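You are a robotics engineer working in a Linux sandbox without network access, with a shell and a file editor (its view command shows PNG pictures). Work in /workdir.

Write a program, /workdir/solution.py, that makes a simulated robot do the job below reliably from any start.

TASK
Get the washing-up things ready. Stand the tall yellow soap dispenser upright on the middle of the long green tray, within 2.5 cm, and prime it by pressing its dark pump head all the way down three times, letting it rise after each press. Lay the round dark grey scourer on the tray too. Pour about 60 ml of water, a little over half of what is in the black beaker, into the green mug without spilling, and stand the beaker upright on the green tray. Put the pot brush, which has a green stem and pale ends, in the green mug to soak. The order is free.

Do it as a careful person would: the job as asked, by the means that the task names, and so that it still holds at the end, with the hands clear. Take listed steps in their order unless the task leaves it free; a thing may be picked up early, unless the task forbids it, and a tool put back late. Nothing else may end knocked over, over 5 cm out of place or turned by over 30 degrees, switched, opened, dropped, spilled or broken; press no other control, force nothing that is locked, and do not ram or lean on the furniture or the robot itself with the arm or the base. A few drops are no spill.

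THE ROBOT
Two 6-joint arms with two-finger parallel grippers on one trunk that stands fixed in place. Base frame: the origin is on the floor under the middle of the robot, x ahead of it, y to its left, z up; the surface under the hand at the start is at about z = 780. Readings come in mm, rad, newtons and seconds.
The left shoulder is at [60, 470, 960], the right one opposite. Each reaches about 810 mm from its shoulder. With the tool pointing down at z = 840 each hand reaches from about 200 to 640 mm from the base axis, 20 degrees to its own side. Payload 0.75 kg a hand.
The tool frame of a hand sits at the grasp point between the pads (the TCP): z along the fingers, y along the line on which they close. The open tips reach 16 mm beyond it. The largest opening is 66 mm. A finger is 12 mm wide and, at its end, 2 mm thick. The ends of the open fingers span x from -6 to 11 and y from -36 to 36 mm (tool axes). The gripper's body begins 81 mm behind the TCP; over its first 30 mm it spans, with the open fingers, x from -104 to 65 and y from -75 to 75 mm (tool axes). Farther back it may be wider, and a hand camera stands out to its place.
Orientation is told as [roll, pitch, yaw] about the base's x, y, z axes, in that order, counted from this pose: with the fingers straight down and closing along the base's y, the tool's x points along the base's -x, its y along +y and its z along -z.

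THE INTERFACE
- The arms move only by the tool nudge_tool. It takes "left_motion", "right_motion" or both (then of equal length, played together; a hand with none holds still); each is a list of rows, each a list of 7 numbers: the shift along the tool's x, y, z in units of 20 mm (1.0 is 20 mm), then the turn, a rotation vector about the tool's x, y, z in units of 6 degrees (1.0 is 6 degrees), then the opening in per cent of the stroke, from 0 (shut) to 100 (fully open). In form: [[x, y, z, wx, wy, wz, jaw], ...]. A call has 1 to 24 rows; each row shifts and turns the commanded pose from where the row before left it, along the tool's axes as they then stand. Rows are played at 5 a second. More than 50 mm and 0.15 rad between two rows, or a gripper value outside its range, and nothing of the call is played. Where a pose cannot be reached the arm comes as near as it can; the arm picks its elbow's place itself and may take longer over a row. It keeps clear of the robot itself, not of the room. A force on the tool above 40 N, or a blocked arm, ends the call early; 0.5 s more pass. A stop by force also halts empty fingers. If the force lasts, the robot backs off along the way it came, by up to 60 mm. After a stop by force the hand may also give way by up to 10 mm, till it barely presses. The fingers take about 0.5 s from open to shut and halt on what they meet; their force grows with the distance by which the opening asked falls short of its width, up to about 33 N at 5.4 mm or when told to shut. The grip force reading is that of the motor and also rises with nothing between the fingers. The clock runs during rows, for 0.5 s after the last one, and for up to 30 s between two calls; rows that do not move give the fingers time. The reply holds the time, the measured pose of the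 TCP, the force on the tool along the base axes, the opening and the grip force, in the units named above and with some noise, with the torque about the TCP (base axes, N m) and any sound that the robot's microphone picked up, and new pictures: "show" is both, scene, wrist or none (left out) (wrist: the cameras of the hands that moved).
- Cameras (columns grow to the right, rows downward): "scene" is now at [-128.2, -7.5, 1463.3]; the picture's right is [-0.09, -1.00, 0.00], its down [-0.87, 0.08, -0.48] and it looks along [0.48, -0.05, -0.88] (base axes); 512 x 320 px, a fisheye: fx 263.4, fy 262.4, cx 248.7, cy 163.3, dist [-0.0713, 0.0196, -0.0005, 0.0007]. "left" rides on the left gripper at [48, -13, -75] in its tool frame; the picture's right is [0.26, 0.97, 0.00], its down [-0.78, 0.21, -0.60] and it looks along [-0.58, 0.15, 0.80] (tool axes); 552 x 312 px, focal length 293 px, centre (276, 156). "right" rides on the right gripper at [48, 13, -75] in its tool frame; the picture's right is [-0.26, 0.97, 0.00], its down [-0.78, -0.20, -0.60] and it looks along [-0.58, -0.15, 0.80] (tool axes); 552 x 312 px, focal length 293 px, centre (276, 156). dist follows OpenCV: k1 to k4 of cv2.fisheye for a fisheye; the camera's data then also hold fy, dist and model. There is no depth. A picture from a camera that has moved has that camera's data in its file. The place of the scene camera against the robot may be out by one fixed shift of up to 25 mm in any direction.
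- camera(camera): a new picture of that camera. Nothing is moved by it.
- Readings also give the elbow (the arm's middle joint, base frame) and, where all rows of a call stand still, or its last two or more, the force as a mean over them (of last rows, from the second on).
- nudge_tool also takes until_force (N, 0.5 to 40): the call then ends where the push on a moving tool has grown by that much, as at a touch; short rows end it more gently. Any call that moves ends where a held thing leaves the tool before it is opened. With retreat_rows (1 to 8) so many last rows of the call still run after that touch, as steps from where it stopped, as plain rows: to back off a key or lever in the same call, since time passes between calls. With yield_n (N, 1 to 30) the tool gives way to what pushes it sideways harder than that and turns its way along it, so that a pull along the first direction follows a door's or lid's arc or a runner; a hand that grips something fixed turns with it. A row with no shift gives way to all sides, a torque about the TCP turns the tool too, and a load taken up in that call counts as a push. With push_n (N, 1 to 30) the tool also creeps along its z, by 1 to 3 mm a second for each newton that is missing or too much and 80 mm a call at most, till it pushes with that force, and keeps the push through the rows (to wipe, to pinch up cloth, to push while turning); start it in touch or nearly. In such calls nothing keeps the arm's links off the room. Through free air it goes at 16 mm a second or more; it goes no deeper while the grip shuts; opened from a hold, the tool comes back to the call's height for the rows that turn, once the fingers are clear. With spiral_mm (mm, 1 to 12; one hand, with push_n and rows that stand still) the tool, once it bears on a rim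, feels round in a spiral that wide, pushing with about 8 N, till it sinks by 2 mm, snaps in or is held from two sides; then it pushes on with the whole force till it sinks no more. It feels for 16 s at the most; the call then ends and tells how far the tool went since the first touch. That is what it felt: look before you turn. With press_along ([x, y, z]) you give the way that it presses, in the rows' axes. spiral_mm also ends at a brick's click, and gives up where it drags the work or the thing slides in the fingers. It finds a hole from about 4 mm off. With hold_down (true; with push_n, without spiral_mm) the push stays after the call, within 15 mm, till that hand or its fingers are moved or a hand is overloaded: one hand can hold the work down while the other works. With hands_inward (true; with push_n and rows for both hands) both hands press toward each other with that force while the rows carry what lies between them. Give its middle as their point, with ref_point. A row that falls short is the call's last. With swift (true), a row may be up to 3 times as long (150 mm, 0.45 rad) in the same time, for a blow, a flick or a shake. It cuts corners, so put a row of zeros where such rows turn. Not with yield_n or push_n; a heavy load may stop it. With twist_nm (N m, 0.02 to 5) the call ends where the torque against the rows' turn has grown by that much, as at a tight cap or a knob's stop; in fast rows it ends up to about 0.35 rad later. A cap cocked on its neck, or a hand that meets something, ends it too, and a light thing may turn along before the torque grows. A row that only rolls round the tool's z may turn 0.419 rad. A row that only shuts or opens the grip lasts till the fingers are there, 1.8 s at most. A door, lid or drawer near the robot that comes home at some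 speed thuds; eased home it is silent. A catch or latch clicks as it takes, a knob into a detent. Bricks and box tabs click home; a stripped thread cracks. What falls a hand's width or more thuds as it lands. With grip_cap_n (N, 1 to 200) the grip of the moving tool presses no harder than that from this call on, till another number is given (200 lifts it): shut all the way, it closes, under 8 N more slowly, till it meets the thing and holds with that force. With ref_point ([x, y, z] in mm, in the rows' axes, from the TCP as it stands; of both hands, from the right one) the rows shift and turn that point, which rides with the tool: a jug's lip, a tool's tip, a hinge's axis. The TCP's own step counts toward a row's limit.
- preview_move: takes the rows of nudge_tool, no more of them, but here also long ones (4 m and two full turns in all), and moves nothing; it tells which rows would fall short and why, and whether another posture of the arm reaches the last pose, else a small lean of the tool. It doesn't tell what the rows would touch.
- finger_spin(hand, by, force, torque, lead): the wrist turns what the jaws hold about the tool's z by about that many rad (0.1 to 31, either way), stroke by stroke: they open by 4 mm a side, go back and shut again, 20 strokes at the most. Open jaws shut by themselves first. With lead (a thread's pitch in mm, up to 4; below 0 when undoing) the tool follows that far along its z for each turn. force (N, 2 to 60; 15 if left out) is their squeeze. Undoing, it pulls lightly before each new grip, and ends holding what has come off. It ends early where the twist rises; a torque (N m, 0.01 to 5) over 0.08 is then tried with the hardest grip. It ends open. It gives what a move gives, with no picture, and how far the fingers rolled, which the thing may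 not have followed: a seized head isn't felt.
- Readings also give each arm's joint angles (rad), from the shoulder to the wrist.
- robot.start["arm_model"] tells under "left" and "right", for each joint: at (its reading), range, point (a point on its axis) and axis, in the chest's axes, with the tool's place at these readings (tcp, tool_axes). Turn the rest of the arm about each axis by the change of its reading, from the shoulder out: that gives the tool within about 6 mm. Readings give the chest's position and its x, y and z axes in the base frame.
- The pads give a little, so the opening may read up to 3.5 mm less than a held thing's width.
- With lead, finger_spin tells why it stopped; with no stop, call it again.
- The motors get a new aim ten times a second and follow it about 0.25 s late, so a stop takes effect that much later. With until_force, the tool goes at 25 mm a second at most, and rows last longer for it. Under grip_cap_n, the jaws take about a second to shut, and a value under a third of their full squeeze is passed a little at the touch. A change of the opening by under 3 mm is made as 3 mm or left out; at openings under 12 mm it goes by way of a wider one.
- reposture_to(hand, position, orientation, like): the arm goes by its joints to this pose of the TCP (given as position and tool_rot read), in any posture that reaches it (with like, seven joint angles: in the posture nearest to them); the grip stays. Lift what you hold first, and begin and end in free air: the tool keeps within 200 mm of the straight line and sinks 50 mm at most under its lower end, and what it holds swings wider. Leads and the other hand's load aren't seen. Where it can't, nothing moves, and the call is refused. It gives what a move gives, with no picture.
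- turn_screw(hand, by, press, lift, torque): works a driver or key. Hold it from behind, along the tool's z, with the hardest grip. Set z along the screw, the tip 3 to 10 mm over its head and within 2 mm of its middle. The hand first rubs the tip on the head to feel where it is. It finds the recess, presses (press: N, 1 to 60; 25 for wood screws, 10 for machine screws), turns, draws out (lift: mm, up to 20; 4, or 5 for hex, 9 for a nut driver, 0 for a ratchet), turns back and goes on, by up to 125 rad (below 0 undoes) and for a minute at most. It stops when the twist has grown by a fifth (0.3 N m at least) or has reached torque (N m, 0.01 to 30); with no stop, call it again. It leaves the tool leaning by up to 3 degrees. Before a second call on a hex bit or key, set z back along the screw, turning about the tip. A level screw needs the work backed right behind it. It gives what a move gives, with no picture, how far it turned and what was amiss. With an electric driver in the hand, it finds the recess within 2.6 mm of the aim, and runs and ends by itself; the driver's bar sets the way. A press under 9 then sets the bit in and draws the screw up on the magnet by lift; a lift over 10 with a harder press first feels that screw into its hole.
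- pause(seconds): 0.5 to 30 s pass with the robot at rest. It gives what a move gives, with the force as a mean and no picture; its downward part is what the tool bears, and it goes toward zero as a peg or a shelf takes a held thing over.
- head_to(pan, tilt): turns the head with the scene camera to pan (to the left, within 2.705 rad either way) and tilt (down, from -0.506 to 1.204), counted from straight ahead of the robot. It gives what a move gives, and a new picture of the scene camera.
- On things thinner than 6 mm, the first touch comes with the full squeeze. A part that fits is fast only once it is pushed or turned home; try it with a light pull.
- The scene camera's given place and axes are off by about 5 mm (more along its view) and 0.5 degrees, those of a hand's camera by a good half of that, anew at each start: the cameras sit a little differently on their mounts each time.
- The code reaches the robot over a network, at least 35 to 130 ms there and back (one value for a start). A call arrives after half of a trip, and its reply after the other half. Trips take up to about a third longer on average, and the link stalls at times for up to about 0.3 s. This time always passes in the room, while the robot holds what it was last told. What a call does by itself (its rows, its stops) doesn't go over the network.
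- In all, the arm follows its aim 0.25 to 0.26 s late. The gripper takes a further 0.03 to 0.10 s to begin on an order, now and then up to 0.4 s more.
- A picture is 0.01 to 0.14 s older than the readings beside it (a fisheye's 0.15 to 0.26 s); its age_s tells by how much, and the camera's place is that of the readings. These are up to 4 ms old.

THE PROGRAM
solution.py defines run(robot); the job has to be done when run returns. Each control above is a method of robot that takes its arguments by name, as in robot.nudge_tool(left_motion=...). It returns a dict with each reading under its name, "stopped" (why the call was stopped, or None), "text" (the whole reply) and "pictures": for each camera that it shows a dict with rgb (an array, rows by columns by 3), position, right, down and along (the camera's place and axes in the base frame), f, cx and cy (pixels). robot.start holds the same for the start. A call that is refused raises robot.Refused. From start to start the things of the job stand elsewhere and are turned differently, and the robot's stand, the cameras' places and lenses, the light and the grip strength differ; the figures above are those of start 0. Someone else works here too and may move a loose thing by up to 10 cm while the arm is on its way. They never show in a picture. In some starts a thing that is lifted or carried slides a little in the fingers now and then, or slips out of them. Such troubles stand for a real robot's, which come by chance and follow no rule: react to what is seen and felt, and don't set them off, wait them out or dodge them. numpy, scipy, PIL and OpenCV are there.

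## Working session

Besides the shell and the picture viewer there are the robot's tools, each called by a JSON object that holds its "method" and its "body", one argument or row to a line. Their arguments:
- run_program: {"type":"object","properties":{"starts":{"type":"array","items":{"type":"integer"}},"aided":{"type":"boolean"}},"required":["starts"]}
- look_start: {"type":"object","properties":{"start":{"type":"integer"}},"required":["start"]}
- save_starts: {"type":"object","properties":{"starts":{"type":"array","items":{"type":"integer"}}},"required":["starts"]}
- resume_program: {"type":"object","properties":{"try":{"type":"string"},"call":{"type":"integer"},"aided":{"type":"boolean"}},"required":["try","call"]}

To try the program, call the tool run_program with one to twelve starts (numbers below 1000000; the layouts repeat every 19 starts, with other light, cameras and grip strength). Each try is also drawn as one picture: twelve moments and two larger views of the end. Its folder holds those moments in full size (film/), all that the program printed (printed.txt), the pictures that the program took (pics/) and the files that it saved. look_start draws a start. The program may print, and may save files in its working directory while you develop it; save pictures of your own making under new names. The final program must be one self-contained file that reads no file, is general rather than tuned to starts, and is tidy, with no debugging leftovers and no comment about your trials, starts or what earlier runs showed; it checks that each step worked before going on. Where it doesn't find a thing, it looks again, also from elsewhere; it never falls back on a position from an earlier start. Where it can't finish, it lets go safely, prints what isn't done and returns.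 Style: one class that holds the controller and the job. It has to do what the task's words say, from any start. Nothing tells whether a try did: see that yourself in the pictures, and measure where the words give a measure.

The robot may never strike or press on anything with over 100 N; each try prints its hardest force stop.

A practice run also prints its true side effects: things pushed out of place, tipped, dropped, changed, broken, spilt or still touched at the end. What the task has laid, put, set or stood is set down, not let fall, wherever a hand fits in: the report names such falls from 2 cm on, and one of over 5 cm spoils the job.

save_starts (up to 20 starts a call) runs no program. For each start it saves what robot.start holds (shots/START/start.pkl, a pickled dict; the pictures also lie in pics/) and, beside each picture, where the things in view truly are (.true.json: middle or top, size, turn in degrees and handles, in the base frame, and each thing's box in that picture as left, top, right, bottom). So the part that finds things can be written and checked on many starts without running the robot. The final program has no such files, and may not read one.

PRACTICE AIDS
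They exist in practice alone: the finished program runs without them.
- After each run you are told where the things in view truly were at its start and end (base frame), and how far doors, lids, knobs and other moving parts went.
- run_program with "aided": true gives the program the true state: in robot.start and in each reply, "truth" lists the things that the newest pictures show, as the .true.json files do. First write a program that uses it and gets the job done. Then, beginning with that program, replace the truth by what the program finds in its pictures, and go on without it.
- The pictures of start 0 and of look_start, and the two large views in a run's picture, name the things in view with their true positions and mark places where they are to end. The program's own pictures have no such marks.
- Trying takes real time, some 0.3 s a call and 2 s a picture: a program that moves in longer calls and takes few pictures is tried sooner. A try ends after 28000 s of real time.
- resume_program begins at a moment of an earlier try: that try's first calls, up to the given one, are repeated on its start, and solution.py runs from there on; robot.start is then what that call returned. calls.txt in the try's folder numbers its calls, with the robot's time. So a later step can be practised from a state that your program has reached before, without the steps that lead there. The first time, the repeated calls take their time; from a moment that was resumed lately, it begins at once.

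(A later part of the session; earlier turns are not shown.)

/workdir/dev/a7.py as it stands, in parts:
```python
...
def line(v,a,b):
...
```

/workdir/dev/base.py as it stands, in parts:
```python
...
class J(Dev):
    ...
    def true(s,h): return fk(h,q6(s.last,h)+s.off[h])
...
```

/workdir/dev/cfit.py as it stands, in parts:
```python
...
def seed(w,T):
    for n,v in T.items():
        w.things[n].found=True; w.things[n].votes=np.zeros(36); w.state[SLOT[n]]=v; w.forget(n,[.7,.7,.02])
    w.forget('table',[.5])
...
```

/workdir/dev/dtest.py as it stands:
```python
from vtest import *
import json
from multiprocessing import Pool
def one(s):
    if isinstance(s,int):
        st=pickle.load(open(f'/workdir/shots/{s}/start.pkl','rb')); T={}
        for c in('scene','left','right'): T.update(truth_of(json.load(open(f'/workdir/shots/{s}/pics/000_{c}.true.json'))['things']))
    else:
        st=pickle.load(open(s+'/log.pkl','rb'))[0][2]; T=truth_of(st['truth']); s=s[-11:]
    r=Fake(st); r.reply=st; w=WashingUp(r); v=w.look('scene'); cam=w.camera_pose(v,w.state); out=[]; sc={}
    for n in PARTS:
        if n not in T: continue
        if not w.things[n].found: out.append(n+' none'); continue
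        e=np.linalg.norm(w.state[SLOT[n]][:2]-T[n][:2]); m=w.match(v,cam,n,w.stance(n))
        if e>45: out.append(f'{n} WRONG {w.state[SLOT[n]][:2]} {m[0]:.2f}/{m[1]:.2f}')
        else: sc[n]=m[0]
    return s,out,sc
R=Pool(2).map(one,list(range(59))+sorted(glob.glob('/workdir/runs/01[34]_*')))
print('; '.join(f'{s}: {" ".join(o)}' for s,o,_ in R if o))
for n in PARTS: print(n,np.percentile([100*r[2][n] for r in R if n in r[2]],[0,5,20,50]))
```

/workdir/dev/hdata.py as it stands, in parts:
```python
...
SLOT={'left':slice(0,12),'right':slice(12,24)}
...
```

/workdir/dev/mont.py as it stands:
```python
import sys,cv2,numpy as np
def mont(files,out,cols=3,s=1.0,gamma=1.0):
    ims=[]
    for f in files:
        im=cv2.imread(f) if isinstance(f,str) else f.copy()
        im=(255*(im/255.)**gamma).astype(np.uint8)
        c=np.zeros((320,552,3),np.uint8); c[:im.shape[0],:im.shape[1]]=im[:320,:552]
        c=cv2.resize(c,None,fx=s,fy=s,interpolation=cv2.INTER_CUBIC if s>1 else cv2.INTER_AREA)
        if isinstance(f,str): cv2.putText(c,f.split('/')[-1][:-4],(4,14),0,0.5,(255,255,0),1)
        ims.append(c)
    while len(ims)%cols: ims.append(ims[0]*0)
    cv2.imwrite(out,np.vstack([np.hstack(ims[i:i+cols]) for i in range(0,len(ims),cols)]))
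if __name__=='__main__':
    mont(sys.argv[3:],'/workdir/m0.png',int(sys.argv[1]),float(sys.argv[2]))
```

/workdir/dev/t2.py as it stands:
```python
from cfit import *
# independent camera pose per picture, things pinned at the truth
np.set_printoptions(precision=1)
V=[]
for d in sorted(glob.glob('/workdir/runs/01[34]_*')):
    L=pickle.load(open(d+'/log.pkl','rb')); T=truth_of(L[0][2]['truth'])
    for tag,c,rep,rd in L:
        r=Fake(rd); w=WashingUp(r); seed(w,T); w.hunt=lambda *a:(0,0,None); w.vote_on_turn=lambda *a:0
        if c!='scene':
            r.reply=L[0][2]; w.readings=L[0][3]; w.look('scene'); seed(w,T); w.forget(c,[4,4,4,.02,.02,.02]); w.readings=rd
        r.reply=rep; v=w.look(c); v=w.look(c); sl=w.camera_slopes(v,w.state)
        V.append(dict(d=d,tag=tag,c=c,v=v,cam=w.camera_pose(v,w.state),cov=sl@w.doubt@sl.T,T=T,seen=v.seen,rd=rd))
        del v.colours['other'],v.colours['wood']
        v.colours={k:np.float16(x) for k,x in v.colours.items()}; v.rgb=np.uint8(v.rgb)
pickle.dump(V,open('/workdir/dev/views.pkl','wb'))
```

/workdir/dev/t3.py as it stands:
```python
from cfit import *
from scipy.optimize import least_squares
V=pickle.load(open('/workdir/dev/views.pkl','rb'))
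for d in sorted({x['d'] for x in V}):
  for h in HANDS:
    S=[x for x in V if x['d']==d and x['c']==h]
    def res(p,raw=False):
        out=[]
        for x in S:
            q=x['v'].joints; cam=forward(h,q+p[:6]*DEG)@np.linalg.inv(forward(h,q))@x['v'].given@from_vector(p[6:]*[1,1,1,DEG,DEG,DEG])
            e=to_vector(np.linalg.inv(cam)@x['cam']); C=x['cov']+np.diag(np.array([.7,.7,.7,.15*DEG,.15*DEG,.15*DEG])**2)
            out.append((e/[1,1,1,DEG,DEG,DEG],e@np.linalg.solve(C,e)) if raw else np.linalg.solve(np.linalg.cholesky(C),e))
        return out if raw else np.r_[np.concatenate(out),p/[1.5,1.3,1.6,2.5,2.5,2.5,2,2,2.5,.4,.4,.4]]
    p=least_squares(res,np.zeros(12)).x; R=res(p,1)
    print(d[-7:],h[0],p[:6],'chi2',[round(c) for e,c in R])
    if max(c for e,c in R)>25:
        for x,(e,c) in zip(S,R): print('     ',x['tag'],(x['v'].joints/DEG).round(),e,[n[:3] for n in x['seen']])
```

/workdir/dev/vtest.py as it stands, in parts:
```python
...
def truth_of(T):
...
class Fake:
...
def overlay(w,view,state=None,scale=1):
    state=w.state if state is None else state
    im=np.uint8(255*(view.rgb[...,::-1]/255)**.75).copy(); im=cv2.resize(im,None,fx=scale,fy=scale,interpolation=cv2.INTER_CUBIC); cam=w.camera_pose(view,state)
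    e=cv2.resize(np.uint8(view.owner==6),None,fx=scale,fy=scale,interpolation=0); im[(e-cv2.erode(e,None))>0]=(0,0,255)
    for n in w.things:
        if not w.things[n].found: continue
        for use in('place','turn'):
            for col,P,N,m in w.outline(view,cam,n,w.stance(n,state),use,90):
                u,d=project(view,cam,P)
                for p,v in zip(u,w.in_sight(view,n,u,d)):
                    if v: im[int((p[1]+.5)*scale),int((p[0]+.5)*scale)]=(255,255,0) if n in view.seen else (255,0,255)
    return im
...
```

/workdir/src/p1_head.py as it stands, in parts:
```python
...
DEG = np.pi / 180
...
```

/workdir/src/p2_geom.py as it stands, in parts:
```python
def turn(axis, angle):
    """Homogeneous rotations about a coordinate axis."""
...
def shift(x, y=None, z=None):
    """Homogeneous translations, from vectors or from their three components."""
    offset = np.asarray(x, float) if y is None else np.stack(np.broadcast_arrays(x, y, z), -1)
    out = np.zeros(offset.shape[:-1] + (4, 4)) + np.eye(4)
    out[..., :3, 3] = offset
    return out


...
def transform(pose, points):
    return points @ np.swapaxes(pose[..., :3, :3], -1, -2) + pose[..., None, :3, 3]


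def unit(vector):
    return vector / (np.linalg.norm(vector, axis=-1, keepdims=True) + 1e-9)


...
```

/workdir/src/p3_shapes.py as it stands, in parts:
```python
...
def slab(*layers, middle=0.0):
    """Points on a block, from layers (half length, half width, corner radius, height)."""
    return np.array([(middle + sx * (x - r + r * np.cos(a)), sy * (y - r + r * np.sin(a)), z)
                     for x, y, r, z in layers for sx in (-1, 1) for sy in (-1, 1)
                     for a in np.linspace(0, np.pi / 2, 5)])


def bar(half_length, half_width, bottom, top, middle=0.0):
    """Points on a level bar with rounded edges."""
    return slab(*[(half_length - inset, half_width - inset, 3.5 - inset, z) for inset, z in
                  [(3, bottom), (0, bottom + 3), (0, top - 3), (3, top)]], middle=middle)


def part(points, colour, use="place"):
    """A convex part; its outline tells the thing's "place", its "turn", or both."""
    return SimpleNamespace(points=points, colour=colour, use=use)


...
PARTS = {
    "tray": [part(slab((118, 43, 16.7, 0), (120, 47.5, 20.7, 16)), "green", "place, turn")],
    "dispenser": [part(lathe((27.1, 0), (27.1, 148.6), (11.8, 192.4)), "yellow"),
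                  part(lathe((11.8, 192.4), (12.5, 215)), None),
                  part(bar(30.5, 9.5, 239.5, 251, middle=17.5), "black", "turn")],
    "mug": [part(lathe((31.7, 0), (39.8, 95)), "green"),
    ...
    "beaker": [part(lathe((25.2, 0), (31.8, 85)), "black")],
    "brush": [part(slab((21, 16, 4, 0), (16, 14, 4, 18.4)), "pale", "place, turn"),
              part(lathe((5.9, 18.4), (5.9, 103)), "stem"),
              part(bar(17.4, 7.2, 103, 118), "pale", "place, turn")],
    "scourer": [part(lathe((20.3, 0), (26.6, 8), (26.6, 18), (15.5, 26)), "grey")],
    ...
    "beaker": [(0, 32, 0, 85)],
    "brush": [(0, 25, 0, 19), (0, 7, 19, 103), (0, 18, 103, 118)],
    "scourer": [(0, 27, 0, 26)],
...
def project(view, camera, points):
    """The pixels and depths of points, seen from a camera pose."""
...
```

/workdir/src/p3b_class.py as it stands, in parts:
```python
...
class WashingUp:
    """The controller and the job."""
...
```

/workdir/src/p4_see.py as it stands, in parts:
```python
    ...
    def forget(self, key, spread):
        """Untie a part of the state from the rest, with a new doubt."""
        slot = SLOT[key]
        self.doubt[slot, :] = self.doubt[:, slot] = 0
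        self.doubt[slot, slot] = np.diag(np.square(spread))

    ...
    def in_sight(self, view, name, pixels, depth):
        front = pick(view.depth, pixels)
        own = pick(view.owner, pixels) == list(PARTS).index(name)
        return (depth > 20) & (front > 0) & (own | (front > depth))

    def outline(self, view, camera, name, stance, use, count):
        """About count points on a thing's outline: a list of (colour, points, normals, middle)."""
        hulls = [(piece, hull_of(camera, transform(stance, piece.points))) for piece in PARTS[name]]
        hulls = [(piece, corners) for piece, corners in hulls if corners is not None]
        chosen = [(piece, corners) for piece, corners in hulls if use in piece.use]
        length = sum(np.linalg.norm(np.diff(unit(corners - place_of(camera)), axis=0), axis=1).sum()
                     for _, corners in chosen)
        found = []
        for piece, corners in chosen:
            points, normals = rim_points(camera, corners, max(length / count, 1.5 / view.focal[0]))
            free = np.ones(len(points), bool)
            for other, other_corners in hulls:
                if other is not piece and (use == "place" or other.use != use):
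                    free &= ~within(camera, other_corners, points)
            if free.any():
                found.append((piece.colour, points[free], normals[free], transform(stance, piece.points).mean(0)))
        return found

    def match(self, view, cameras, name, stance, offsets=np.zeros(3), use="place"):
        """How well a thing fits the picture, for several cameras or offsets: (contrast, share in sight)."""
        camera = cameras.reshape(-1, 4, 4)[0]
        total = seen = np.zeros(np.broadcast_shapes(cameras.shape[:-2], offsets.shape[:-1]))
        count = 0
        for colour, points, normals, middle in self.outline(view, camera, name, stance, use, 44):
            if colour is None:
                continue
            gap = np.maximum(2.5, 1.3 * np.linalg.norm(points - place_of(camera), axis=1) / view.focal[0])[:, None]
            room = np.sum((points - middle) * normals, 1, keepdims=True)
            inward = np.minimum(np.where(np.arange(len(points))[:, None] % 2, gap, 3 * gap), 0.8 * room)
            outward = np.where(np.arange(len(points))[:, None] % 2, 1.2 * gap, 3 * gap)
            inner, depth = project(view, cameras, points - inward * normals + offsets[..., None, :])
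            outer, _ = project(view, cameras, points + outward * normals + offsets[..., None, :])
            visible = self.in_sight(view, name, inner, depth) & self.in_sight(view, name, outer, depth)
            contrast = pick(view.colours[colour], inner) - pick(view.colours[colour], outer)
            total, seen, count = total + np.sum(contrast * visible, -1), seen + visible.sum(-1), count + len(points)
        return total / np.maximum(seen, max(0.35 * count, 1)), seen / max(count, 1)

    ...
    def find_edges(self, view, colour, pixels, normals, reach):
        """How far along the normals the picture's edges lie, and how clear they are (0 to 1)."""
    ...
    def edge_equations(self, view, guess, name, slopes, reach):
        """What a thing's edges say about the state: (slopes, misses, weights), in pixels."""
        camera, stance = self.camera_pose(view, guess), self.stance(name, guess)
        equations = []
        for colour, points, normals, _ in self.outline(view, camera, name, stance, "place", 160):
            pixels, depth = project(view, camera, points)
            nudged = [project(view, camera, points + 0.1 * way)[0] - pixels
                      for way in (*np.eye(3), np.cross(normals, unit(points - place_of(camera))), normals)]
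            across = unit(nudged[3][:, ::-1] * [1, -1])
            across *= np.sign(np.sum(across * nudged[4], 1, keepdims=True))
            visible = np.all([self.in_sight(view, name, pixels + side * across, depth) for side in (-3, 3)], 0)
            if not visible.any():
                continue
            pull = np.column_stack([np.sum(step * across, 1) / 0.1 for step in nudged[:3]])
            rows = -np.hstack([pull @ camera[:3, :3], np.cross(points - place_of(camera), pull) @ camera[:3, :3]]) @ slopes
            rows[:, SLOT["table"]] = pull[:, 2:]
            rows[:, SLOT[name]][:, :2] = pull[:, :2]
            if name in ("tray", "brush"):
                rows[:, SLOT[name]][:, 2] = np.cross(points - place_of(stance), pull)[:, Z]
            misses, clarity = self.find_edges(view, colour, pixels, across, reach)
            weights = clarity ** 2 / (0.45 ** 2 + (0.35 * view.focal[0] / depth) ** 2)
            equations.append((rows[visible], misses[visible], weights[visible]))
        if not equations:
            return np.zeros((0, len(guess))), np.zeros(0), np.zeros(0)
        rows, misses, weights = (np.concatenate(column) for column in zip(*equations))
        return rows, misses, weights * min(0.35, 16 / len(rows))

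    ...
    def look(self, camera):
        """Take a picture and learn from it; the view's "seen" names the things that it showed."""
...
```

```bash
cd /workdir; export OMP_NUM_THREADS=1 OPENBLAS_NUM_THREADS=1; cat > dev/t4.py <<'E'
from cfit import *
V=pickle.load(open('/workdir/dev/views.pkl','rb')); ims=[]
for x in V:
    if x['tag']=='near' or (x['tag']=='survey' and x['c']=='right' and 'mug' in x['seen'] and len(ims)%2==0):
        st=shift(*x['T']['brush'][:2],780)@turn(Z,x['T']['brush'][2]); u,_=project(x['v'],x['cam'],transform(st,np.array([[0,0,60.],[0,0,0],[30,0,0],[0,0,110]])))
        M=np.array([[3,0,110-3*u[0,0]],[0,3,170-3*u[0,1]]]); im=cv2.warpAffine(np.uint8(x['v'].rgb)[...,::-1],M,(220,340),flags=cv2.INTER_CUBIC); p=np.int32(u*3+M[:,2])
        cv2.line(im,p[1],p[2],(0,0,255)); cv2.circle(im,p[3],2,(255,0,0)); ims.append(im)
ims=ims[:16]+[ims[0]*0]*(16-len(ims))
cv2.imwrite('/workdir/m0.png',np.vstack([np.hstack(ims[:8]),np.hstack(ims[8:])]))
E
python dev/t4.py
```

```text
(no output)
```

View /workdir/m0.png

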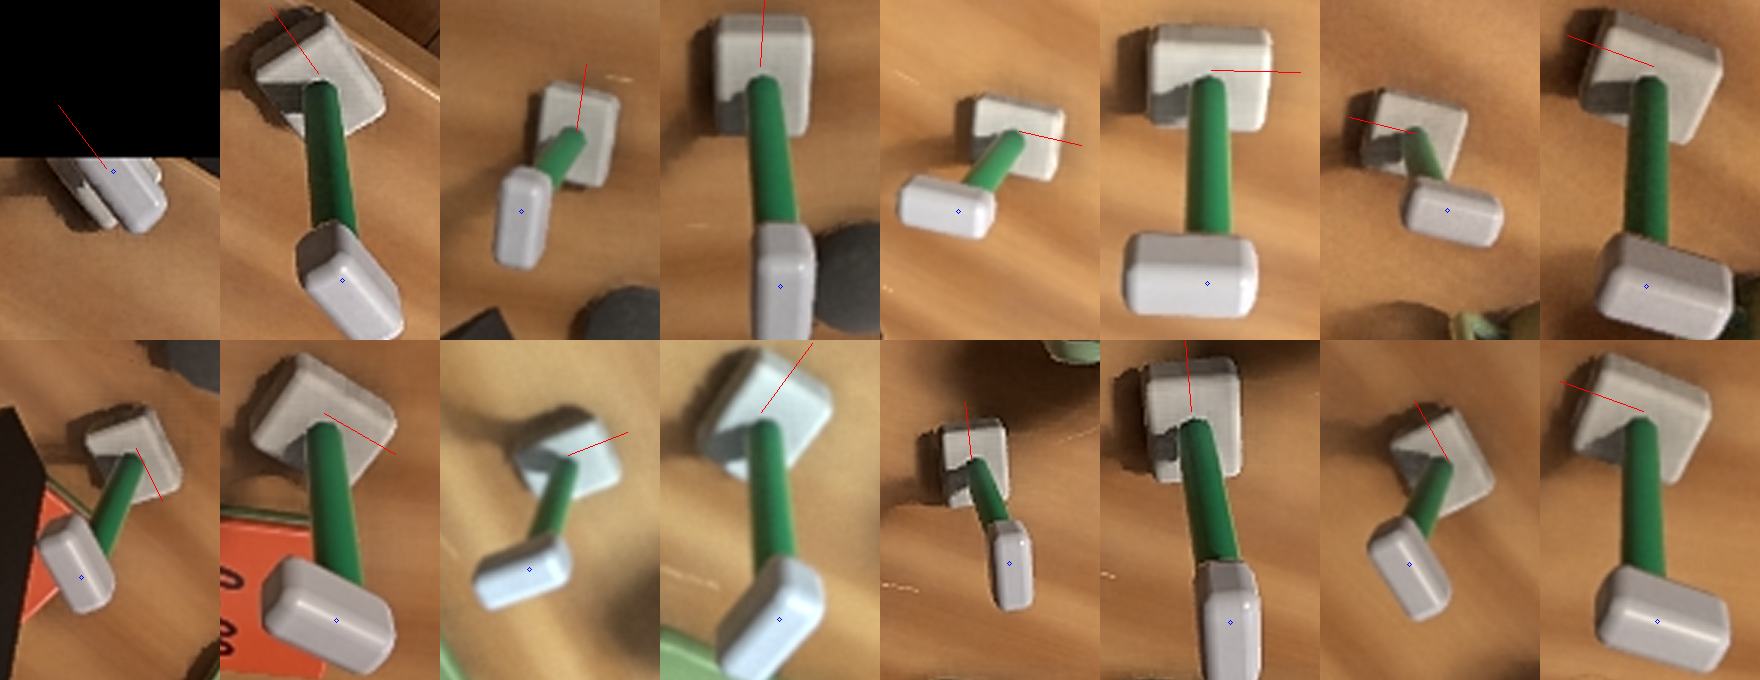

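```bash
cd /workdir; export OMP_NUM_THREADS=1 OPENBLAS_NUM_THREADS=1; sed -i 's/part(bar(17.4, 7.2, 103, 118), "pale", "place, turn")/part(bar(20, 7.2, 103, 118), "pale", "turn")/; s/(0, 18, 103, 118)/(0, 21, 103, 118)/' src/p3_shapes.py; python dev/t2.py; python dev/t3.py; python dev/vtest.py runs/01[34]_*; python dev/dtest.py
```

```text
_start0 l [ 1.1  0.7 -0.6 -3.7  0.5 -1.4] chi2 [7, 4, 2]
_start0 r [-1.3 -0.1 -0.6  1.7  2.7  0.9] chi2 [8, 18, 1, 5]
start11 l [-0.5  0.3 -0.   0.5  0.1  0.9] chi2 [9, 2, 4]
start11 r [-1.1 -0.6  0.1  3.2  0.   1.1] chi2 [4, 5, 3, 11]
start13 l [ 0.4  0.3 -0.9 -1.2  1.7 -3.1] chi2 [1, 4, 2]
start13 r [ 1.2  0.4 -1.2 -3.1  2.5  2. ] chi2 [9, 14, 9, 37]
      survey [ 48.   1.  80.   1. 105.   5.] [-0.4 -0.9  2.  -0.4  0.4 -0. ] ['tra', 'dis', 'mug', 'bru', 'sco']
      survey [ 43.   1.  88.  -4.  99. -30.] [-1.8  5.4 -3.6  0.8  0.1  0.3] ['tra', 'mug', 'bru', 'sco']
      level [58. 38. 56. -0. 79.  1.] [-1.3 -0.6 -0.6 -0.3  0.4 -0.4] ['tra', 'dis', 'mug', 'bea']
      near [ 36. -13. 119.  -0.  67.   4.] [ 6.   0.1  1.9  0.5 -1.4  0.4] ['tra', 'bru']
start15 l [ 0.4 -0.6  1.1 -0.8 -1.9  5.5] chi2 [6, 6, 4]
start15 r [ 0.5 -0.2 -0.2 -1.1 -0.6 -2.9] chi2 [8, 6, 6, 7]
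start18 l [ 0.8  1.1 -0.7 -2.8  0.5 -2. ] chi2 [17, 2, 7]
start18 r [-0.4  0.1 -0.4  0.   0.7  3.5] chi2 [2, 3, 12, 20]
_start2 l [-1.3  1.1 -1.7  1.   3.  -1.9] chi2 [2, 4, 6]
_start2 r [-0.2 -1.   0.1 -0.1  0.8  0.4] chi2 [8, 3, 11, 4]
_start5 l [ 0.2  0.4 -0.8 -3.4  2.3 -0.8] chi2 [6, 2, 1]
_start5 r [-2.2 -1.3  0.6  4.9  1.4 -0.5] chi2 [2, 3, 5, 2]
_start7 l [ 0.7 -1.   1.1  0.3 -2.2  1.4] chi2 [4, 1, 3]
_start7 r [-0.3  0.7 -1.3 -0.7  1.6 -1.1] chi2 [6, 2, 3, 8]
_start8 l [ 1.1  0.4 -0.8 -2.6  1.3 -4. ] chi2 [3, 2, 1]
_start8 r [ 0.6  0.3 -0.5 -2.3  1.6  1.3] chi2 [15, 23, 36, 66]
      survey [ 46.  20.  54.   1. 112.   4.] [-5.5  7.5 -2.   0.7  0.9  0.4] ['tra', 'bru', 'sco']
      survey [ 46.   9.  76.  -4. 101. -29.] [ 7.6  8.1 -1.7  1.1 -1.   0.1] ['tra', 'mug', 'bru', 'sco']
      level [61. 38. 59. -0. 69.  1.] [-6.  -0.   2.1 -0.3  1.  -0.8] ['tra', 'mug', 'bea']
      near [ 37.  -3. 109.  -1.  67.   3.] [ 7.6  3.5 -8.2  1.1 -1.5  0.9] ['tra', 'bru', 'sco']
/013_start0 mean [-2.9  2.1] rel tra[ 1.1 -0.4] dis[2.1 1.5] mug[-0.7 -0.4] bea[0.2 0.3] bru[-1.2  0.6] sco[-1.5 -1.5] yaw [0, -4, 2, 0] z [-0.9]
014_start11 mean [4.6 3.8] rel tra[-2.6  2.3] dis[-1.7  1. ] mug[ 0.6 -1.1] bea[-0.3  0.1] bru[ 3.2 -1.2] sco[ 0.8 -1.1] yaw [1, 2, 4, -1] z [-1.5]
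014_start13 mean [-0.9  0.5] rel tra[-0.4  0.4] dis[0.4 1.8] mug[0.6 0.6] bea[-0.6  1.5] bru[ 2.  -2.2] sco[-1.9 -2.1] yaw [0, -3, -3, -1] z [-3.]
014_start15 mean [ 6.4 -4.4] rel tra[-0.5 -2.4] dis[4.1 1.1] mug[-1.1  1. ] bea[-0.1  1.2] bru[-0.3  0.7] sco[-2.2 -1.6] yaw [0, 1, -5, -1] z [1.7]
014_start18 mean [-1.2  3.4] rel tra[-1.7 -0.9] dis[0.6 1.8] mug[0.4 0.1] bea[-0.4  1.1] bru[ 2.  -0.4] sco[-0.9 -1.8] yaw [0, -2, 1, -2] z [-1.6]
/014_start2 mean [-3.3  3.4] rel tra[0.7 0.9] dis[-0.2  2.6] mug[ 0.2 -1.2] bea[-2.1  3.6] bru[ 1.2 -1.9] sco[ 0.1 -4. ] yaw [0, 0, 2, -2] z [-3.]
/014_start5 mean [1.4 7. ] rel tra[-0.4  0.8] dis[1.  2.4] mug[-0.5 -1.1] bea[-0.2  0.7] bru[ 0.5 -0.2] sco[-0.4 -2.5] yaw [-1, -6, -1, -3] z [-0.2]
/014_start7 mean [4.2 0.1] rel tra[-1.2 -0.3] dis[2.5 3.8] mug[0.4 0.5] bea[0.2 1.7] bru[ 0.3 -3.1] sco[-2.2 -2.5] yaw [0, 1, -6, -1] z [2.6]
/014_start8 mean [-5.3  2.7] rel tra[-3.   2.8] dis[-1.7  1.5] mug[-0.4 -0.1] bea[-2.8  0.7] bru[ 7.4 -2.6] sco[ 0.6 -2.2] yaw [0, 7, 144, 1] z [-3.7]
1: dispenser none; 5: brush none; 22: dispenser none; 24: brush none; 43: brush none; 52: brush none; 56: mug none; /014_start5: brush none
tray [73.5 91.  94.4 95.9]
dispenser [76.9 82.6 87.2 91.1]
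mug [58.6 62.2 71.2 75.4]
beaker [65.8 68.4 73.9 77.6]
brush [56.1 65.7 72.9 77.6]
scourer [87.5 89.8 91.5 94.5]
```

```bash
cd /workdir; export OMP_NUM_THREADS=1 OPENBLAS_NUM_THREADS=1; python - <<'E'
p='src/p3_shapes.py'; s=open(p).read()
s=s.replace('''def part(points, colour, use="place"):
    """A convex part; its outline tells the thing's "place", its "turn", or both."""''','''def part(points, colour, use="find, fit"):
    """A convex part; its outline serves to "find" the thing, to "fit" it finely, or to tell its "turn"."""''')
s=s.replace('"green", "place, turn")','"green", "find, fit, turn")').replace('"pale", "place, turn")','"pale", "find, fit, turn")').replace('part(bar(20, 7.2, 103, 118), "pale", "turn")','part(bar(18, 7.2, 103, 118), "pale", "find, turn")')
open(p,'w').write(s)
p='src/p4_see.py'; s=open(p).read()
s=s.replace('(use == "place" or other.use != use)','(use != "turn" or other.use != use)').replace('offsets=np.zeros(3), use="place")','offsets=np.zeros(3), use="find")').replace('stance, "place", 160)','stance, "fit", 160)')
open(p,'w').write(s)
p='dev/vtest.py'; s=open(p).read(); s=s.replace("('place','turn')","('fit','turn')"); open(p,'w').write(s)
E
cat > dev/t4.py <<'E'
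from cfit import *
V=pickle.load(open('/workdir/dev/views.pkl','rb')); ims=[]
L=pickle.load(open('/workdir/runs/014_start8/log.pkl','rb')); print([t for l in L for t in l[2]['truth'] if 'brush' in t['name']][::3])
for x in V:
    if x['d'].endswith('start8') and 'brush' in x['seen']:
        st=shift(*x['T']['brush'][:2],780)@turn(Z,x['T']['brush'][2]); u,_=project(x['v'],x['cam'],transform(st,np.array([[0,0,60.],[0,0,0],[30,0,0],[0,0,110]])))
        k=6 if x['c']=='scene' else 3
        M=np.array([[k,0,110-k*u[0,0]],[0,k,170-k*u[0,1]]]); im=cv2.warpAffine(np.uint8(x['v'].rgb)[...,::-1],M,(220,340),flags=cv2.INTER_CUBIC); p=np.int32(u*k+M[:,2])
        for pc in PARTS['brush']: cv2.polylines(im,[np.int32(cv2.convexHull(np.float32(project(x['v'],x['cam'],transform(st,pc.points))[0]*k+M[:,2])))],True,(255,0,0))
        ims.append(im)
cv2.imwrite('/workdir/m0.png',np.hstack(ims))
E
python dev/t4.py
```

```text
[{'name': 'pot brush', 'centre': [426.0, -223.0, 839.0], 'size': [42.0, 32.0, 118.0], 'yaw': -56.0, 'tilt': 0, 'foot_top_z': [780.0, 898.0]}, {'name': 'pot brush', 'centre': [426.0, -223.0, 839.0], 'size': [42.0, 32.0, 118.0], 'yaw': -56.0, 'tilt': 0, 'foot_top_z': [780.0, 898.0]}, {'name': 'pot brush', 'centre': [426.0, -223.0, 839.0], 'size': [42.0, 32.0, 118.0], 'yaw': -56.0, 'tilt': 0, 'foot_top_z': [780.0, 898.0]}, {'name': 'pot brush', 'centre': [426.0, -223.0, 839.0], 'size': [42.0, 32.0, 118.0], 'yaw': -56.0, 'tilt': 0, 'foot_top_z': [780.0, 898.0]}]
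```

View /workdir/m0.png

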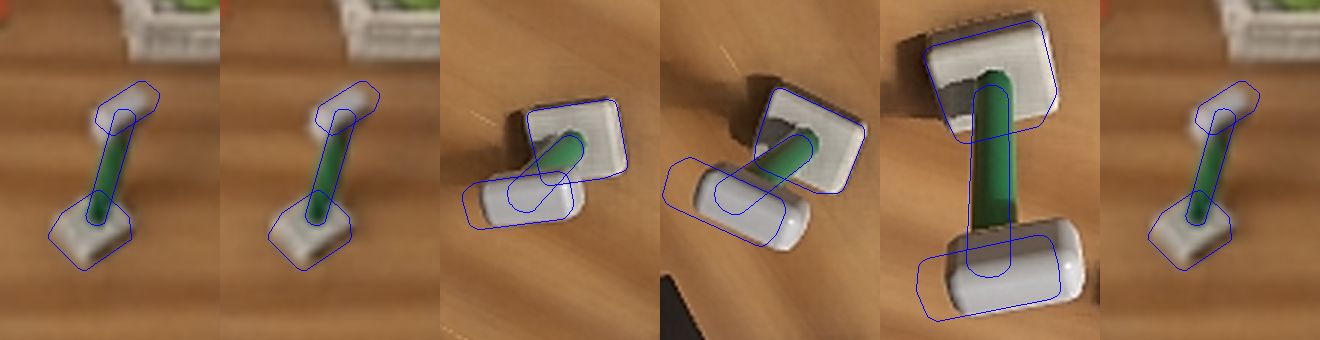

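```bash
cd /workdir; export OMP_NUM_THREADS=1 OPENBLAS_NUM_THREADS=1; sed -i 's/part(lathe((5.9, 18.4), (5.9, 103)), "stem")/part(lathe((5.9, 18.4), (6.5, 103)), "stem", "find")/' src/p3_shapes.py; python dev/t2.py; python dev/t3.py | grep -A4 ' r '|grep -v ' l '; python dev/vtest.py runs/01[34]_*; python dev/dtest.py
```

```text
_start0 r [-1.2 -0.1 -0.5  1.7  2.7  1. ] chi2 [9, 19, 1, 7]
start11 r [-1.  -0.8  0.3  3.3 -0.2  1.1] chi2 [3, 7, 3, 6]
start13 r [ 1.3  0.3 -1.2 -3.1  2.5  2. ] chi2 [9, 13, 9, 30]
      survey [ 48.   1.  80.   1. 105.   5.] [-0.1 -1.6  2.1 -0.5  0.3 -0. ] ['tra', 'dis', 'mug', 'bru', 'sco']
      survey [ 43.   1.  88.  -4.  99. -30.] [-0.4  5.9 -3.8  0.8 -0.   0.2] ['tra', 'mug', 'bru', 'sco']
      level [58. 38. 56. -0. 79.  1.] [-0.6 -0.8 -0.4 -0.3  0.3 -0.5] ['tra', 'dis', 'mug', 'bea']
      near [ 36. -13. 119.  -0.  67.   4.] [ 6.   2.8  0.1  0.9 -1.4  0.5] ['tra', 'bru']
--
start15 r [ 0.5 -0.2 -0.  -1.2 -0.7 -2.9] chi2 [5, 8, 10, 4]
start18 r [-0.7  0.1 -0.4  0.4  0.5  3.4] chi2 [22, 6, 12, 14]
_start2 r [-0.1 -1.1  0.5 -0.2  0.6  0.3] chi2 [11, 6, 13, 9]
_start5 r [-2.4 -1.2  0.6  4.9  1.4 -0.7] chi2 [5, 4, 6, 3]
_start7 r [-0.2  0.7 -1.2 -0.7  1.5 -1.1] chi2 [6, 3, 4, 20]
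_start8 r [ 0.5  0.2 -0.3 -2.3  1.5  1.2] chi2 [13, 17, 32, 61]
      survey [ 46.  20.  54.   1. 112.   4.] [-5.1  7.1 -1.7  0.6  0.8  0.4] ['tra', 'bru', 'sco']
      survey [ 46.   9.  76.  -4. 101. -29.] [ 7.9  7.9 -1.7  1.  -1.   0.1] ['tra', 'mug', 'bru', 'sco']
      level [61. 38. 59. -0. 69.  1.] [-4.7 -0.   1.8 -0.3  0.9 -0.8] ['tra', 'mug', 'bea']
      near [ 37.  -3. 109.  -1.  67.   3.] [ 7.4  4.1 -8.   1.2 -1.5  0.9] ['tra', 'bru', 'sco']
/013_start0 mean [-1.5  1.7] rel tra[ 0.7 -1. ] dis[1.3 1.2] mug[-0.9 -1.4] bea[-0.1 -0.5] bru[0.4 4.2] sco[-1.4 -2.5] yaw [0, -4, 2, 0] z [-1.7]
014_start11 mean [4.3 4.3] rel tra[-2.2  1.9] dis[-0.8  0.6] mug[ 0.3 -1.2] bea[0.  0.1] bru[ 2.6 -0.3] sco[ 0.  -1.1] yaw [1, 2, 4, 0] z [-1.1]
014_start13 mean [-1.1  1.9] rel tra[-0.6  0.2] dis[0.5 1.7] mug[0.5 0.4] bea[-0.5  1.5] bru[ 2.1 -1.7] sco[-2.  -2.1] yaw [0, -3, -3, 2] z [-2.9]
014_start15 mean [ 7.  -3.9] rel tra[-0.4 -3. ] dis[4.9 1.2] mug[-1.   0.6] bea[0.3 0.9] bru[-1.   2.1] sco[-2.8 -1.9] yaw [0, 1, -5, 0] z [1.3]
014_start18 mean [-1.1  3.5] rel tra[-1.7 -1.3] dis[1.  1.8] mug[0.4 0.1] bea[-0.4  1.1] bru[2.2 0.4] sco[-1.5 -2.1] yaw [0, -2, 1, -1] z [-1.5]
/014_start2 mean [-4.9  3.5] rel tra[0.3 0.3] dis[0.1 2.5] mug[ 0.  -0.9] bea[-1.2  3.6] bru[ 1.6 -1.9] sco[-0.8 -3.6] yaw [0, 0, 2, 0] z [-2.5]
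/014_start5 mean [1.9 8.1] rel tra[-0.4  0.8] dis[1.2 2.6] mug[-0.4 -1.2] bea[0.1 0.8] bru[ 0.2 -0.1] sco[-0.6 -2.9] yaw [-1, -6, -1, -2] z [0.1]
/014_start7 mean [5.6 1.6] rel tra[-1.  -0.6] dis[2.5 3.5] mug[0.1 0.3] bea[0.1 1.6] bru[ 0.5 -2.3] sco[-2.2 -2.5] yaw [0, 1, 4, 0] z [2.5]
/014_start8 mean [-4.6  3.9] rel tra[-3.   2.9] dis[-2.   1.3] mug[-0.7 -0.7] bea[-3.1  0.4] bru[ 8.5 -1.5] sco[ 0.2 -2.4] yaw [0, 7, 144, 2] z [-4.]
1: dispenser none; 22: dispenser none; 56: mug none
tray [73.5 91.4 94.4 95.9]
dispenser [78.3 82.6 86.8 91.1]
mug [58.  62.1 70.4 75.5]
beaker [65.9 68.9 73.2 77.7]
brush [52.6 60.1 67.1 74.9]
scourer [87.5 88.6 91.5 94.6]
```

```bash
cd /workdir; export OMP_NUM_THREADS=1 OPENBLAS_NUM_THREADS=1; cat > dev/t5.py <<'E'
from cfit import *
from multiprocessing import Pool
def one(s):
    st=pickle.load(open(f'/workdir/shots/{s}/start.pkl','rb')); T={}
    for c in('scene','left','right'): T.update(truth_of(json.load(open(f'/workdir/shots/{s}/pics/000_{c}.true.json'))['things']))
    r=Fake(st); r.reply=st; w=WashingUp(r); seed(w,T); w.hunt=lambda *a:(0,0,None); w.forget('brush',[20,20,.02]); w.look('scene'); w.look('scene')
    e=w.state[SLOT['brush']][:2]-T['brush'][:2]; y=T['brush'][2]
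    return e,np.array([[np.cos(y),np.sin(y)],[-np.sin(y),np.cos(y)]])@e,y/DEG
R=Pool(2).map(one,range(57))
for l in range(19): print(l,round(R[l][2]),*[R[l+19*k][0] for k in range(3)],'own',np.mean([R[l+19*k][1] for k in range(3)],0))
E
python dev/t5.py
```

```text
0 -111 [ 3.7 -4.7] [ 1.3 -3.2] [ 3.5 -1.8] own [2.  3.8]
1 36 [6.8 1.7] [ 9.5 -0.3] [9.  0.6] own [ 7.2 -4.4]
2 177 [ 8.5 -1.4] [ 5.9 -0.1] [9.7 0.1] own [-8.1  0.1]
3 -110 [ 6.5 -2.3] [ 4.  -0.8] [ 5.3 -0.5] own [-0.7  5.3]
4 164 [12.6 -2.1] [14.2 -1.9] [ 7.4 -0. ] own [-11.3  -1.8]
5 -151 [-18.3  -4. ] [3.6 0.8] [6.5 0.6] own [ 2.8 -0.6]
6 153 [ 6.3 -2.9] [ 6.  -2.4] [ 4.6 -2.1] own [-6.2 -0.4]
7 -102 [ 5.  -6.7] [ 5.2 -5.7] [ 6.  -7.2] own [5.3 6.7]
8 -56 [10.8 -2.2] [10.4 -2.9] [11.2 -2.6] own [8.2 7.5]
9 71 [5.7 3.2] [5.3 4.4] [6.8 1.7] own [ 4.9 -4.6]
10 134 [ 6.2 -0.2] [ 6.9 -0.9] [ 6.1 -1.2] own [-5.  -4.1]
11 174 [ 5.8 -3.4] [ 4.4 -3. ] [ 5.1 -2.4] own [-5.4  2.4]
12 -60 [ 7.6 -2. ] [ 8.7 -3.2] [ 6.6 -2.4] own [6.  5.4]
13 106 [ 8.4 -0.3] [ 7.4 -2.2] [ 9.4 -1.8] own [-3.7 -7.7]
14 66 [6.1 0.5] [3.9 0.2] [ 3.1 -0.1] own [ 2.  -3.9]
15 -74 [ 6.1 -2. ] [ 8.2 -4.9] [ 8.4 -1.3] own [4.7 6.6]
16 -37 [ 7.7 -1. ] [ 8.9 -2. ] [ 9.6 -2.9] own [8.2 3.7]
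17 108 [ 7. -3.] [ 7.3 -2.2] [ 8.5 -2.1] own [-4.6 -6.5]
18 66 [10.4 -2.1] [10.4 -0.8] [6.1 1.6] own [ 3.3 -8.4]
```

```bash
cd /workdir; export OMP_NUM_THREADS=1 OPENBLAS_NUM_THREADS=1; sed -i "s/        if c!='scene':/        rc=w.recognise; w.recognise=lambda v,g,n: n!='brush' and rc(v,g,n)\n        if c!='scene':/" dev/t2.py; python dev/t2.py; cat > dev/t6.py <<'E'
from cfit import *
from scipy.optimize import least_squares
V=pickle.load(open('/workdir/dev/views.pkl','rb')); V=[x for x in V if len(x['seen'])>=2 and np.sqrt(np.trace(x['cov'][:3,:3]))<9]
w=WashingUp(Fake(None))
def shape(p): return slab((p[0],p[1],3,0),(p[2],p[3],3,p[4]),(p[2],p[3],3,p[5]),(p[6],p[7],3,p[8]))
p0=p=np.array([19,14,21,16,8,14,19,14,18.]); print(len(V))
for reach in (4,3,3,2,2):
    PARTS['brush'][0].points=shape(p); E=[]
    for x in V:
        v=x['v']; v.rgb=np.float32(v.rgb); v.colours={k:np.float32(c) for k,c in v.colours.items()}; st=shift(*x['T']['brush'][:2],780)@turn(Z,x['T']['brush'][2])
        for col,P,N,m in w.outline(v,x['cam'],'brush',st,'fit',60):
            u,d=project(v,x['cam'],P); n=unit(project(v,x['cam'],P+.1*N)[0]-u); ok=w.in_sight(v,'brush',u,d)
            if ok.sum()<5: continue
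            ms,cl=w.find_edges(v,col,u,n,reach); E.append((x,st,(u+n*ms[:,None])[ok],n[ok],cl[ok]))
    def res(p):
        o=[(p-p0)/15]
        for x,st,u,n,cl in E:
            c=project(x['v'],x['cam'],transform(st,shape(p)))[0]; o.append(((c@n.T).max(0)-(u*n).sum(1))*cl)
        return np.concatenate(o)
    s=least_squares(res,p,loss='soft_l1',f_scale=.5); p=s.x; print(p,np.median(np.abs(s.fun))*10)
E
python dev/t6.py
```

```text
85
[18.1 10.4 19.2 14.7  5.7 15.2  3.4 15.6 17. ] 6.765792102779784
[18.  10.6 19.1 14.8  6.2 15.1 10.3 15.7 17.1] 6.785529259317826
[18.1 10.6 19.1 14.9  6.4 15.2 14.  15.7 17. ] 6.696977854119552
[18.3 10.3 19.  15.   7.3 15.6  2.7 15.8 17.4] 6.232065882860809
[18.3 10.2 19.1 15.   7.3 15.3  0.1 15.9 17.5] 6.288002157329657
```

```bash
cd /workdir; export OMP_NUM_THREADS=1 OPENBLAS_NUM_THREADS=1; sed -i 's/slab((21, 16, 4, 0), (16, 14, 4, 18.4))/slab((18, 10.5, 3, 0), (19.2, 15, 3, 7), (19.2, 15, 3, 15), (17, 14, 3, 17.5))/' src/p3_shapes.py; python dev/vtest.py runs/01[34]_*; python dev/vtest.py runs/014_start8 | tail -6; python dev/mont.py 3 1 $(ls runs/012_start0/pics/*_left.png runs/012_start0/pics/*_right.png | head -15)
```

```text
/013_start0 mean [-3.4  1.1] rel tra[ 0.9 -0.2] dis[2.3 1.4] mug[-0.3 -0.4] bea[0.5 0.1] bru[-2.2  0.7] sco[-1.2 -1.5] yaw [0, -4, 2, 0] z [-1.3]
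014_start11 mean [-1.3  3. ] rel tra[-1.9  1. ] dis[ 0.5 -0.3] mug[ 0.7 -1.2] bea[ 1.2 -0.1] bru[0.  1.4] sco[-0.5 -0.8] yaw [0, 2, 4, 0] z [-0.1]
014_start13 mean [-5.3  2. ] rel tra[-0.4 -0.6] dis[1.7 1.2] mug[0.7 0.1] bea[0.8 1.4] bru[-0.9 -0.1] sco[-1.9 -2. ] yaw [-1, -3, -3, 1] z [-0.2]
014_start15 mean [ 5.5 -4.1] rel tra[-0.4 -2.5] dis[4.3 0.9] mug[-0.4  0.9] bea[0.4 0.8] bru[-1.9  1.1] sco[-2.1 -1.2] yaw [0, 1, -5, 0] z [1.8]
014_start18 mean [-1.7  3.4] rel tra[-1.1 -1.3] dis[1.3 1.4] mug[ 0.8 -0.1] bea[0.1 0.8] bru[-0.6  1.3] sco[-0.5 -2.2] yaw [1, -2, 1, 0] z [-1.2]
/014_start2 mean [-4.5  3.4] rel tra[0.7 0.3] dis[0.1 1.8] mug[ 0.4 -1.5] bea[-1.6  2.5] bru[ 0.2 -0.2] sco[ 0.2 -2.9] yaw [0, 0, 2, 0] z [-2.9]
/014_start5 mean [-0.6  7. ] rel tra[-0.1  0.6] dis[1.8 2.1] mug[-0.1 -0.8] bea[0.5 0.5] bru[-1.6 -0.4] sco[-0.5 -2. ] yaw [-1, 4, -1, -1] z [-0.6]
/014_start7 mean [ 0.4 -0.1] rel tra[-0.5 -1.9] dis[4.8 2.7] mug[0.4 0.2] bea[1.1 1.1] bru[-2.1 -0.9] sco[-3.6 -1.2] yaw [0, 11, 4, 0] z [1.9]
/014_start8 mean [-7.8  4.1] rel tra[-2.7  1.7] dis[-0.5  1.3] mug[-0.1 -0.4] bea[-2.   0.5] bru[ 4.9 -0.9] sco[ 0.5 -2.2] yaw [1, 7, 144, 2] z [-1.7]
  right survey 0.5s tra 0.85/1.0 bru 0.82/1.0 sco 0.91/1.0
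  right survey 0.2s tra 0.82/0.6 mug 0.48/1.0 bru 0.79/0.9 sco 0.86/0.9
  right level  0.2s tra 0.60/0.3 dis!0.33/0.2 mug 0.60/0.9 bea 0.70/0.5
  right near   0.2s tra 0.76/0.6 bru 0.76/1.0 sco 0.76/0.9
  scene arm    0.3s tra 0.96/1.0 dis 0.88/0.9 mug 0.69/1.0 bea 0.77/1.0 bru 0.81/1.0 sco 0.95/1.0
/014_start8 mean [-7.8  4.1] rel tra[-2.7  1.7] dis[-0.5  1.3] mug[-0.1 -0.4] bea[-2.   0.5] bru[ 4.9 -0.9] sco[ 0.5 -2.2] yaw [1, 7, 144, 2] z [-1.7]
```

View /workdir/m0.png

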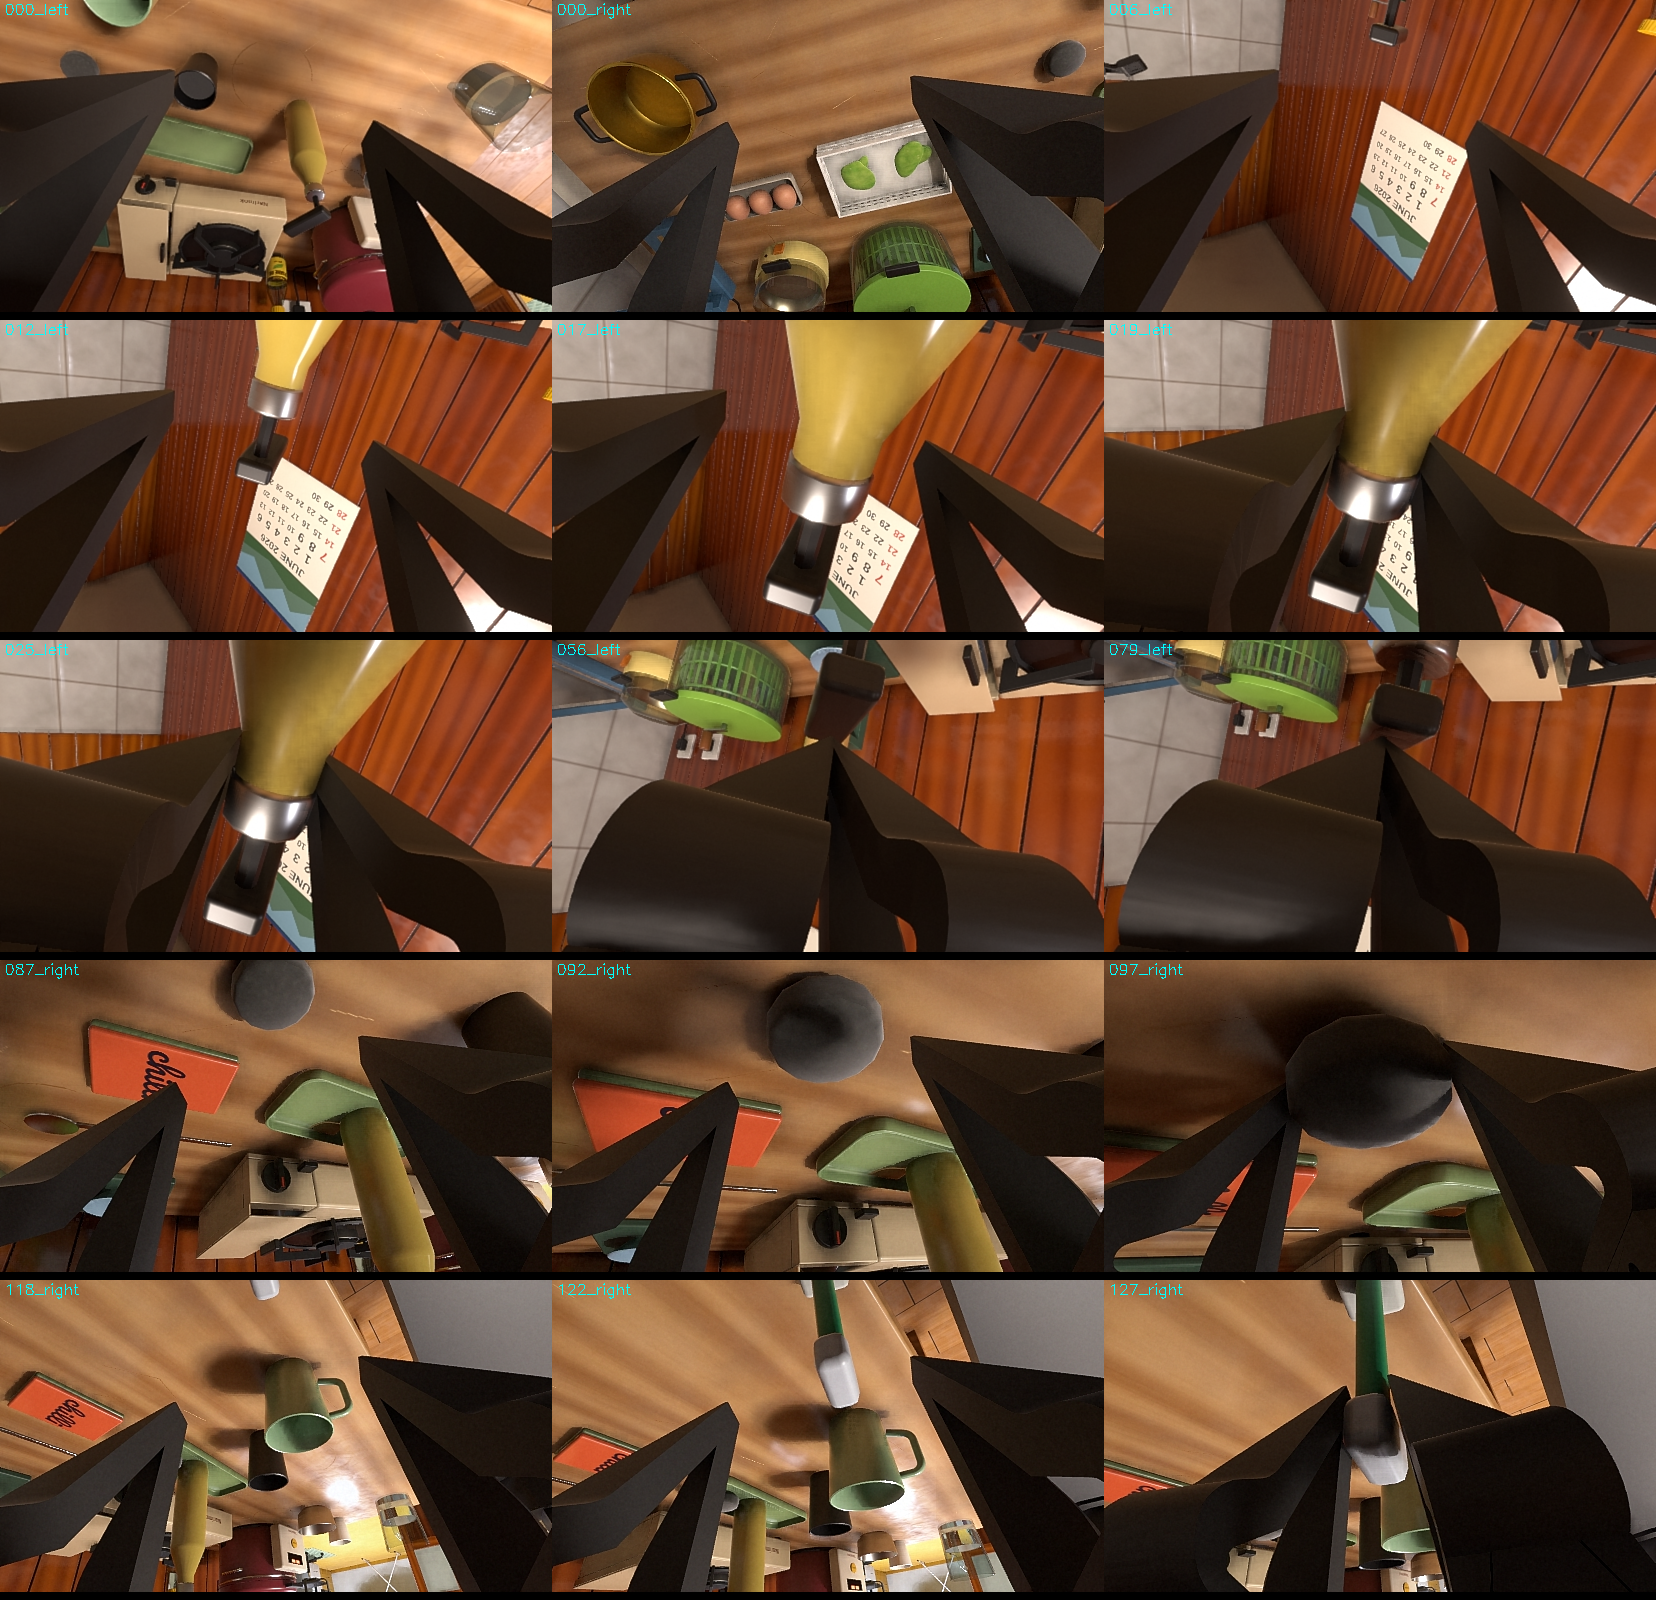

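```bash
cd /workdir; export OMP_NUM_THREADS=1 OPENBLAS_NUM_THREADS=1; cat > dev/t4.py <<'E'
from cfit import *
V=pickle.load(open('/workdir/dev/views.pkl','rb')); ims=[]
for x in V:
    if x['tag']=='level' and x['c']=='left':
        u,_=project(x['v'],x['cam'],np.array([[*x['T']['beaker'][:2],850.]])); k=2.5
        M=np.array([[k,0,130-k*u[0,0]],[0,k,150-k*u[0,1]]]); ims.append(cv2.warpAffine(np.uint8(255*(x['v'].rgb/255)**.7)[...,::-1],M,(260,280),flags=cv2.INTER_CUBIC))
a=cv2.imread('/workdir/runs/011_start0/pics/043_right.png'); print(a.shape)
ims.append(ims[0]*0)
g=np.vstack([np.hstack(ims[:5]),np.hstack(ims[5:10])])
cv2.imwrite('/workdir/m0.png',np.hstack([g,cv2.resize(a[:224,170:370],None,fx=2.5,fy=2.5,interpolation=cv2.INTER_CUBIC)]))
E
python dev/t4.py
```

```text
(312, 552, 3)
```

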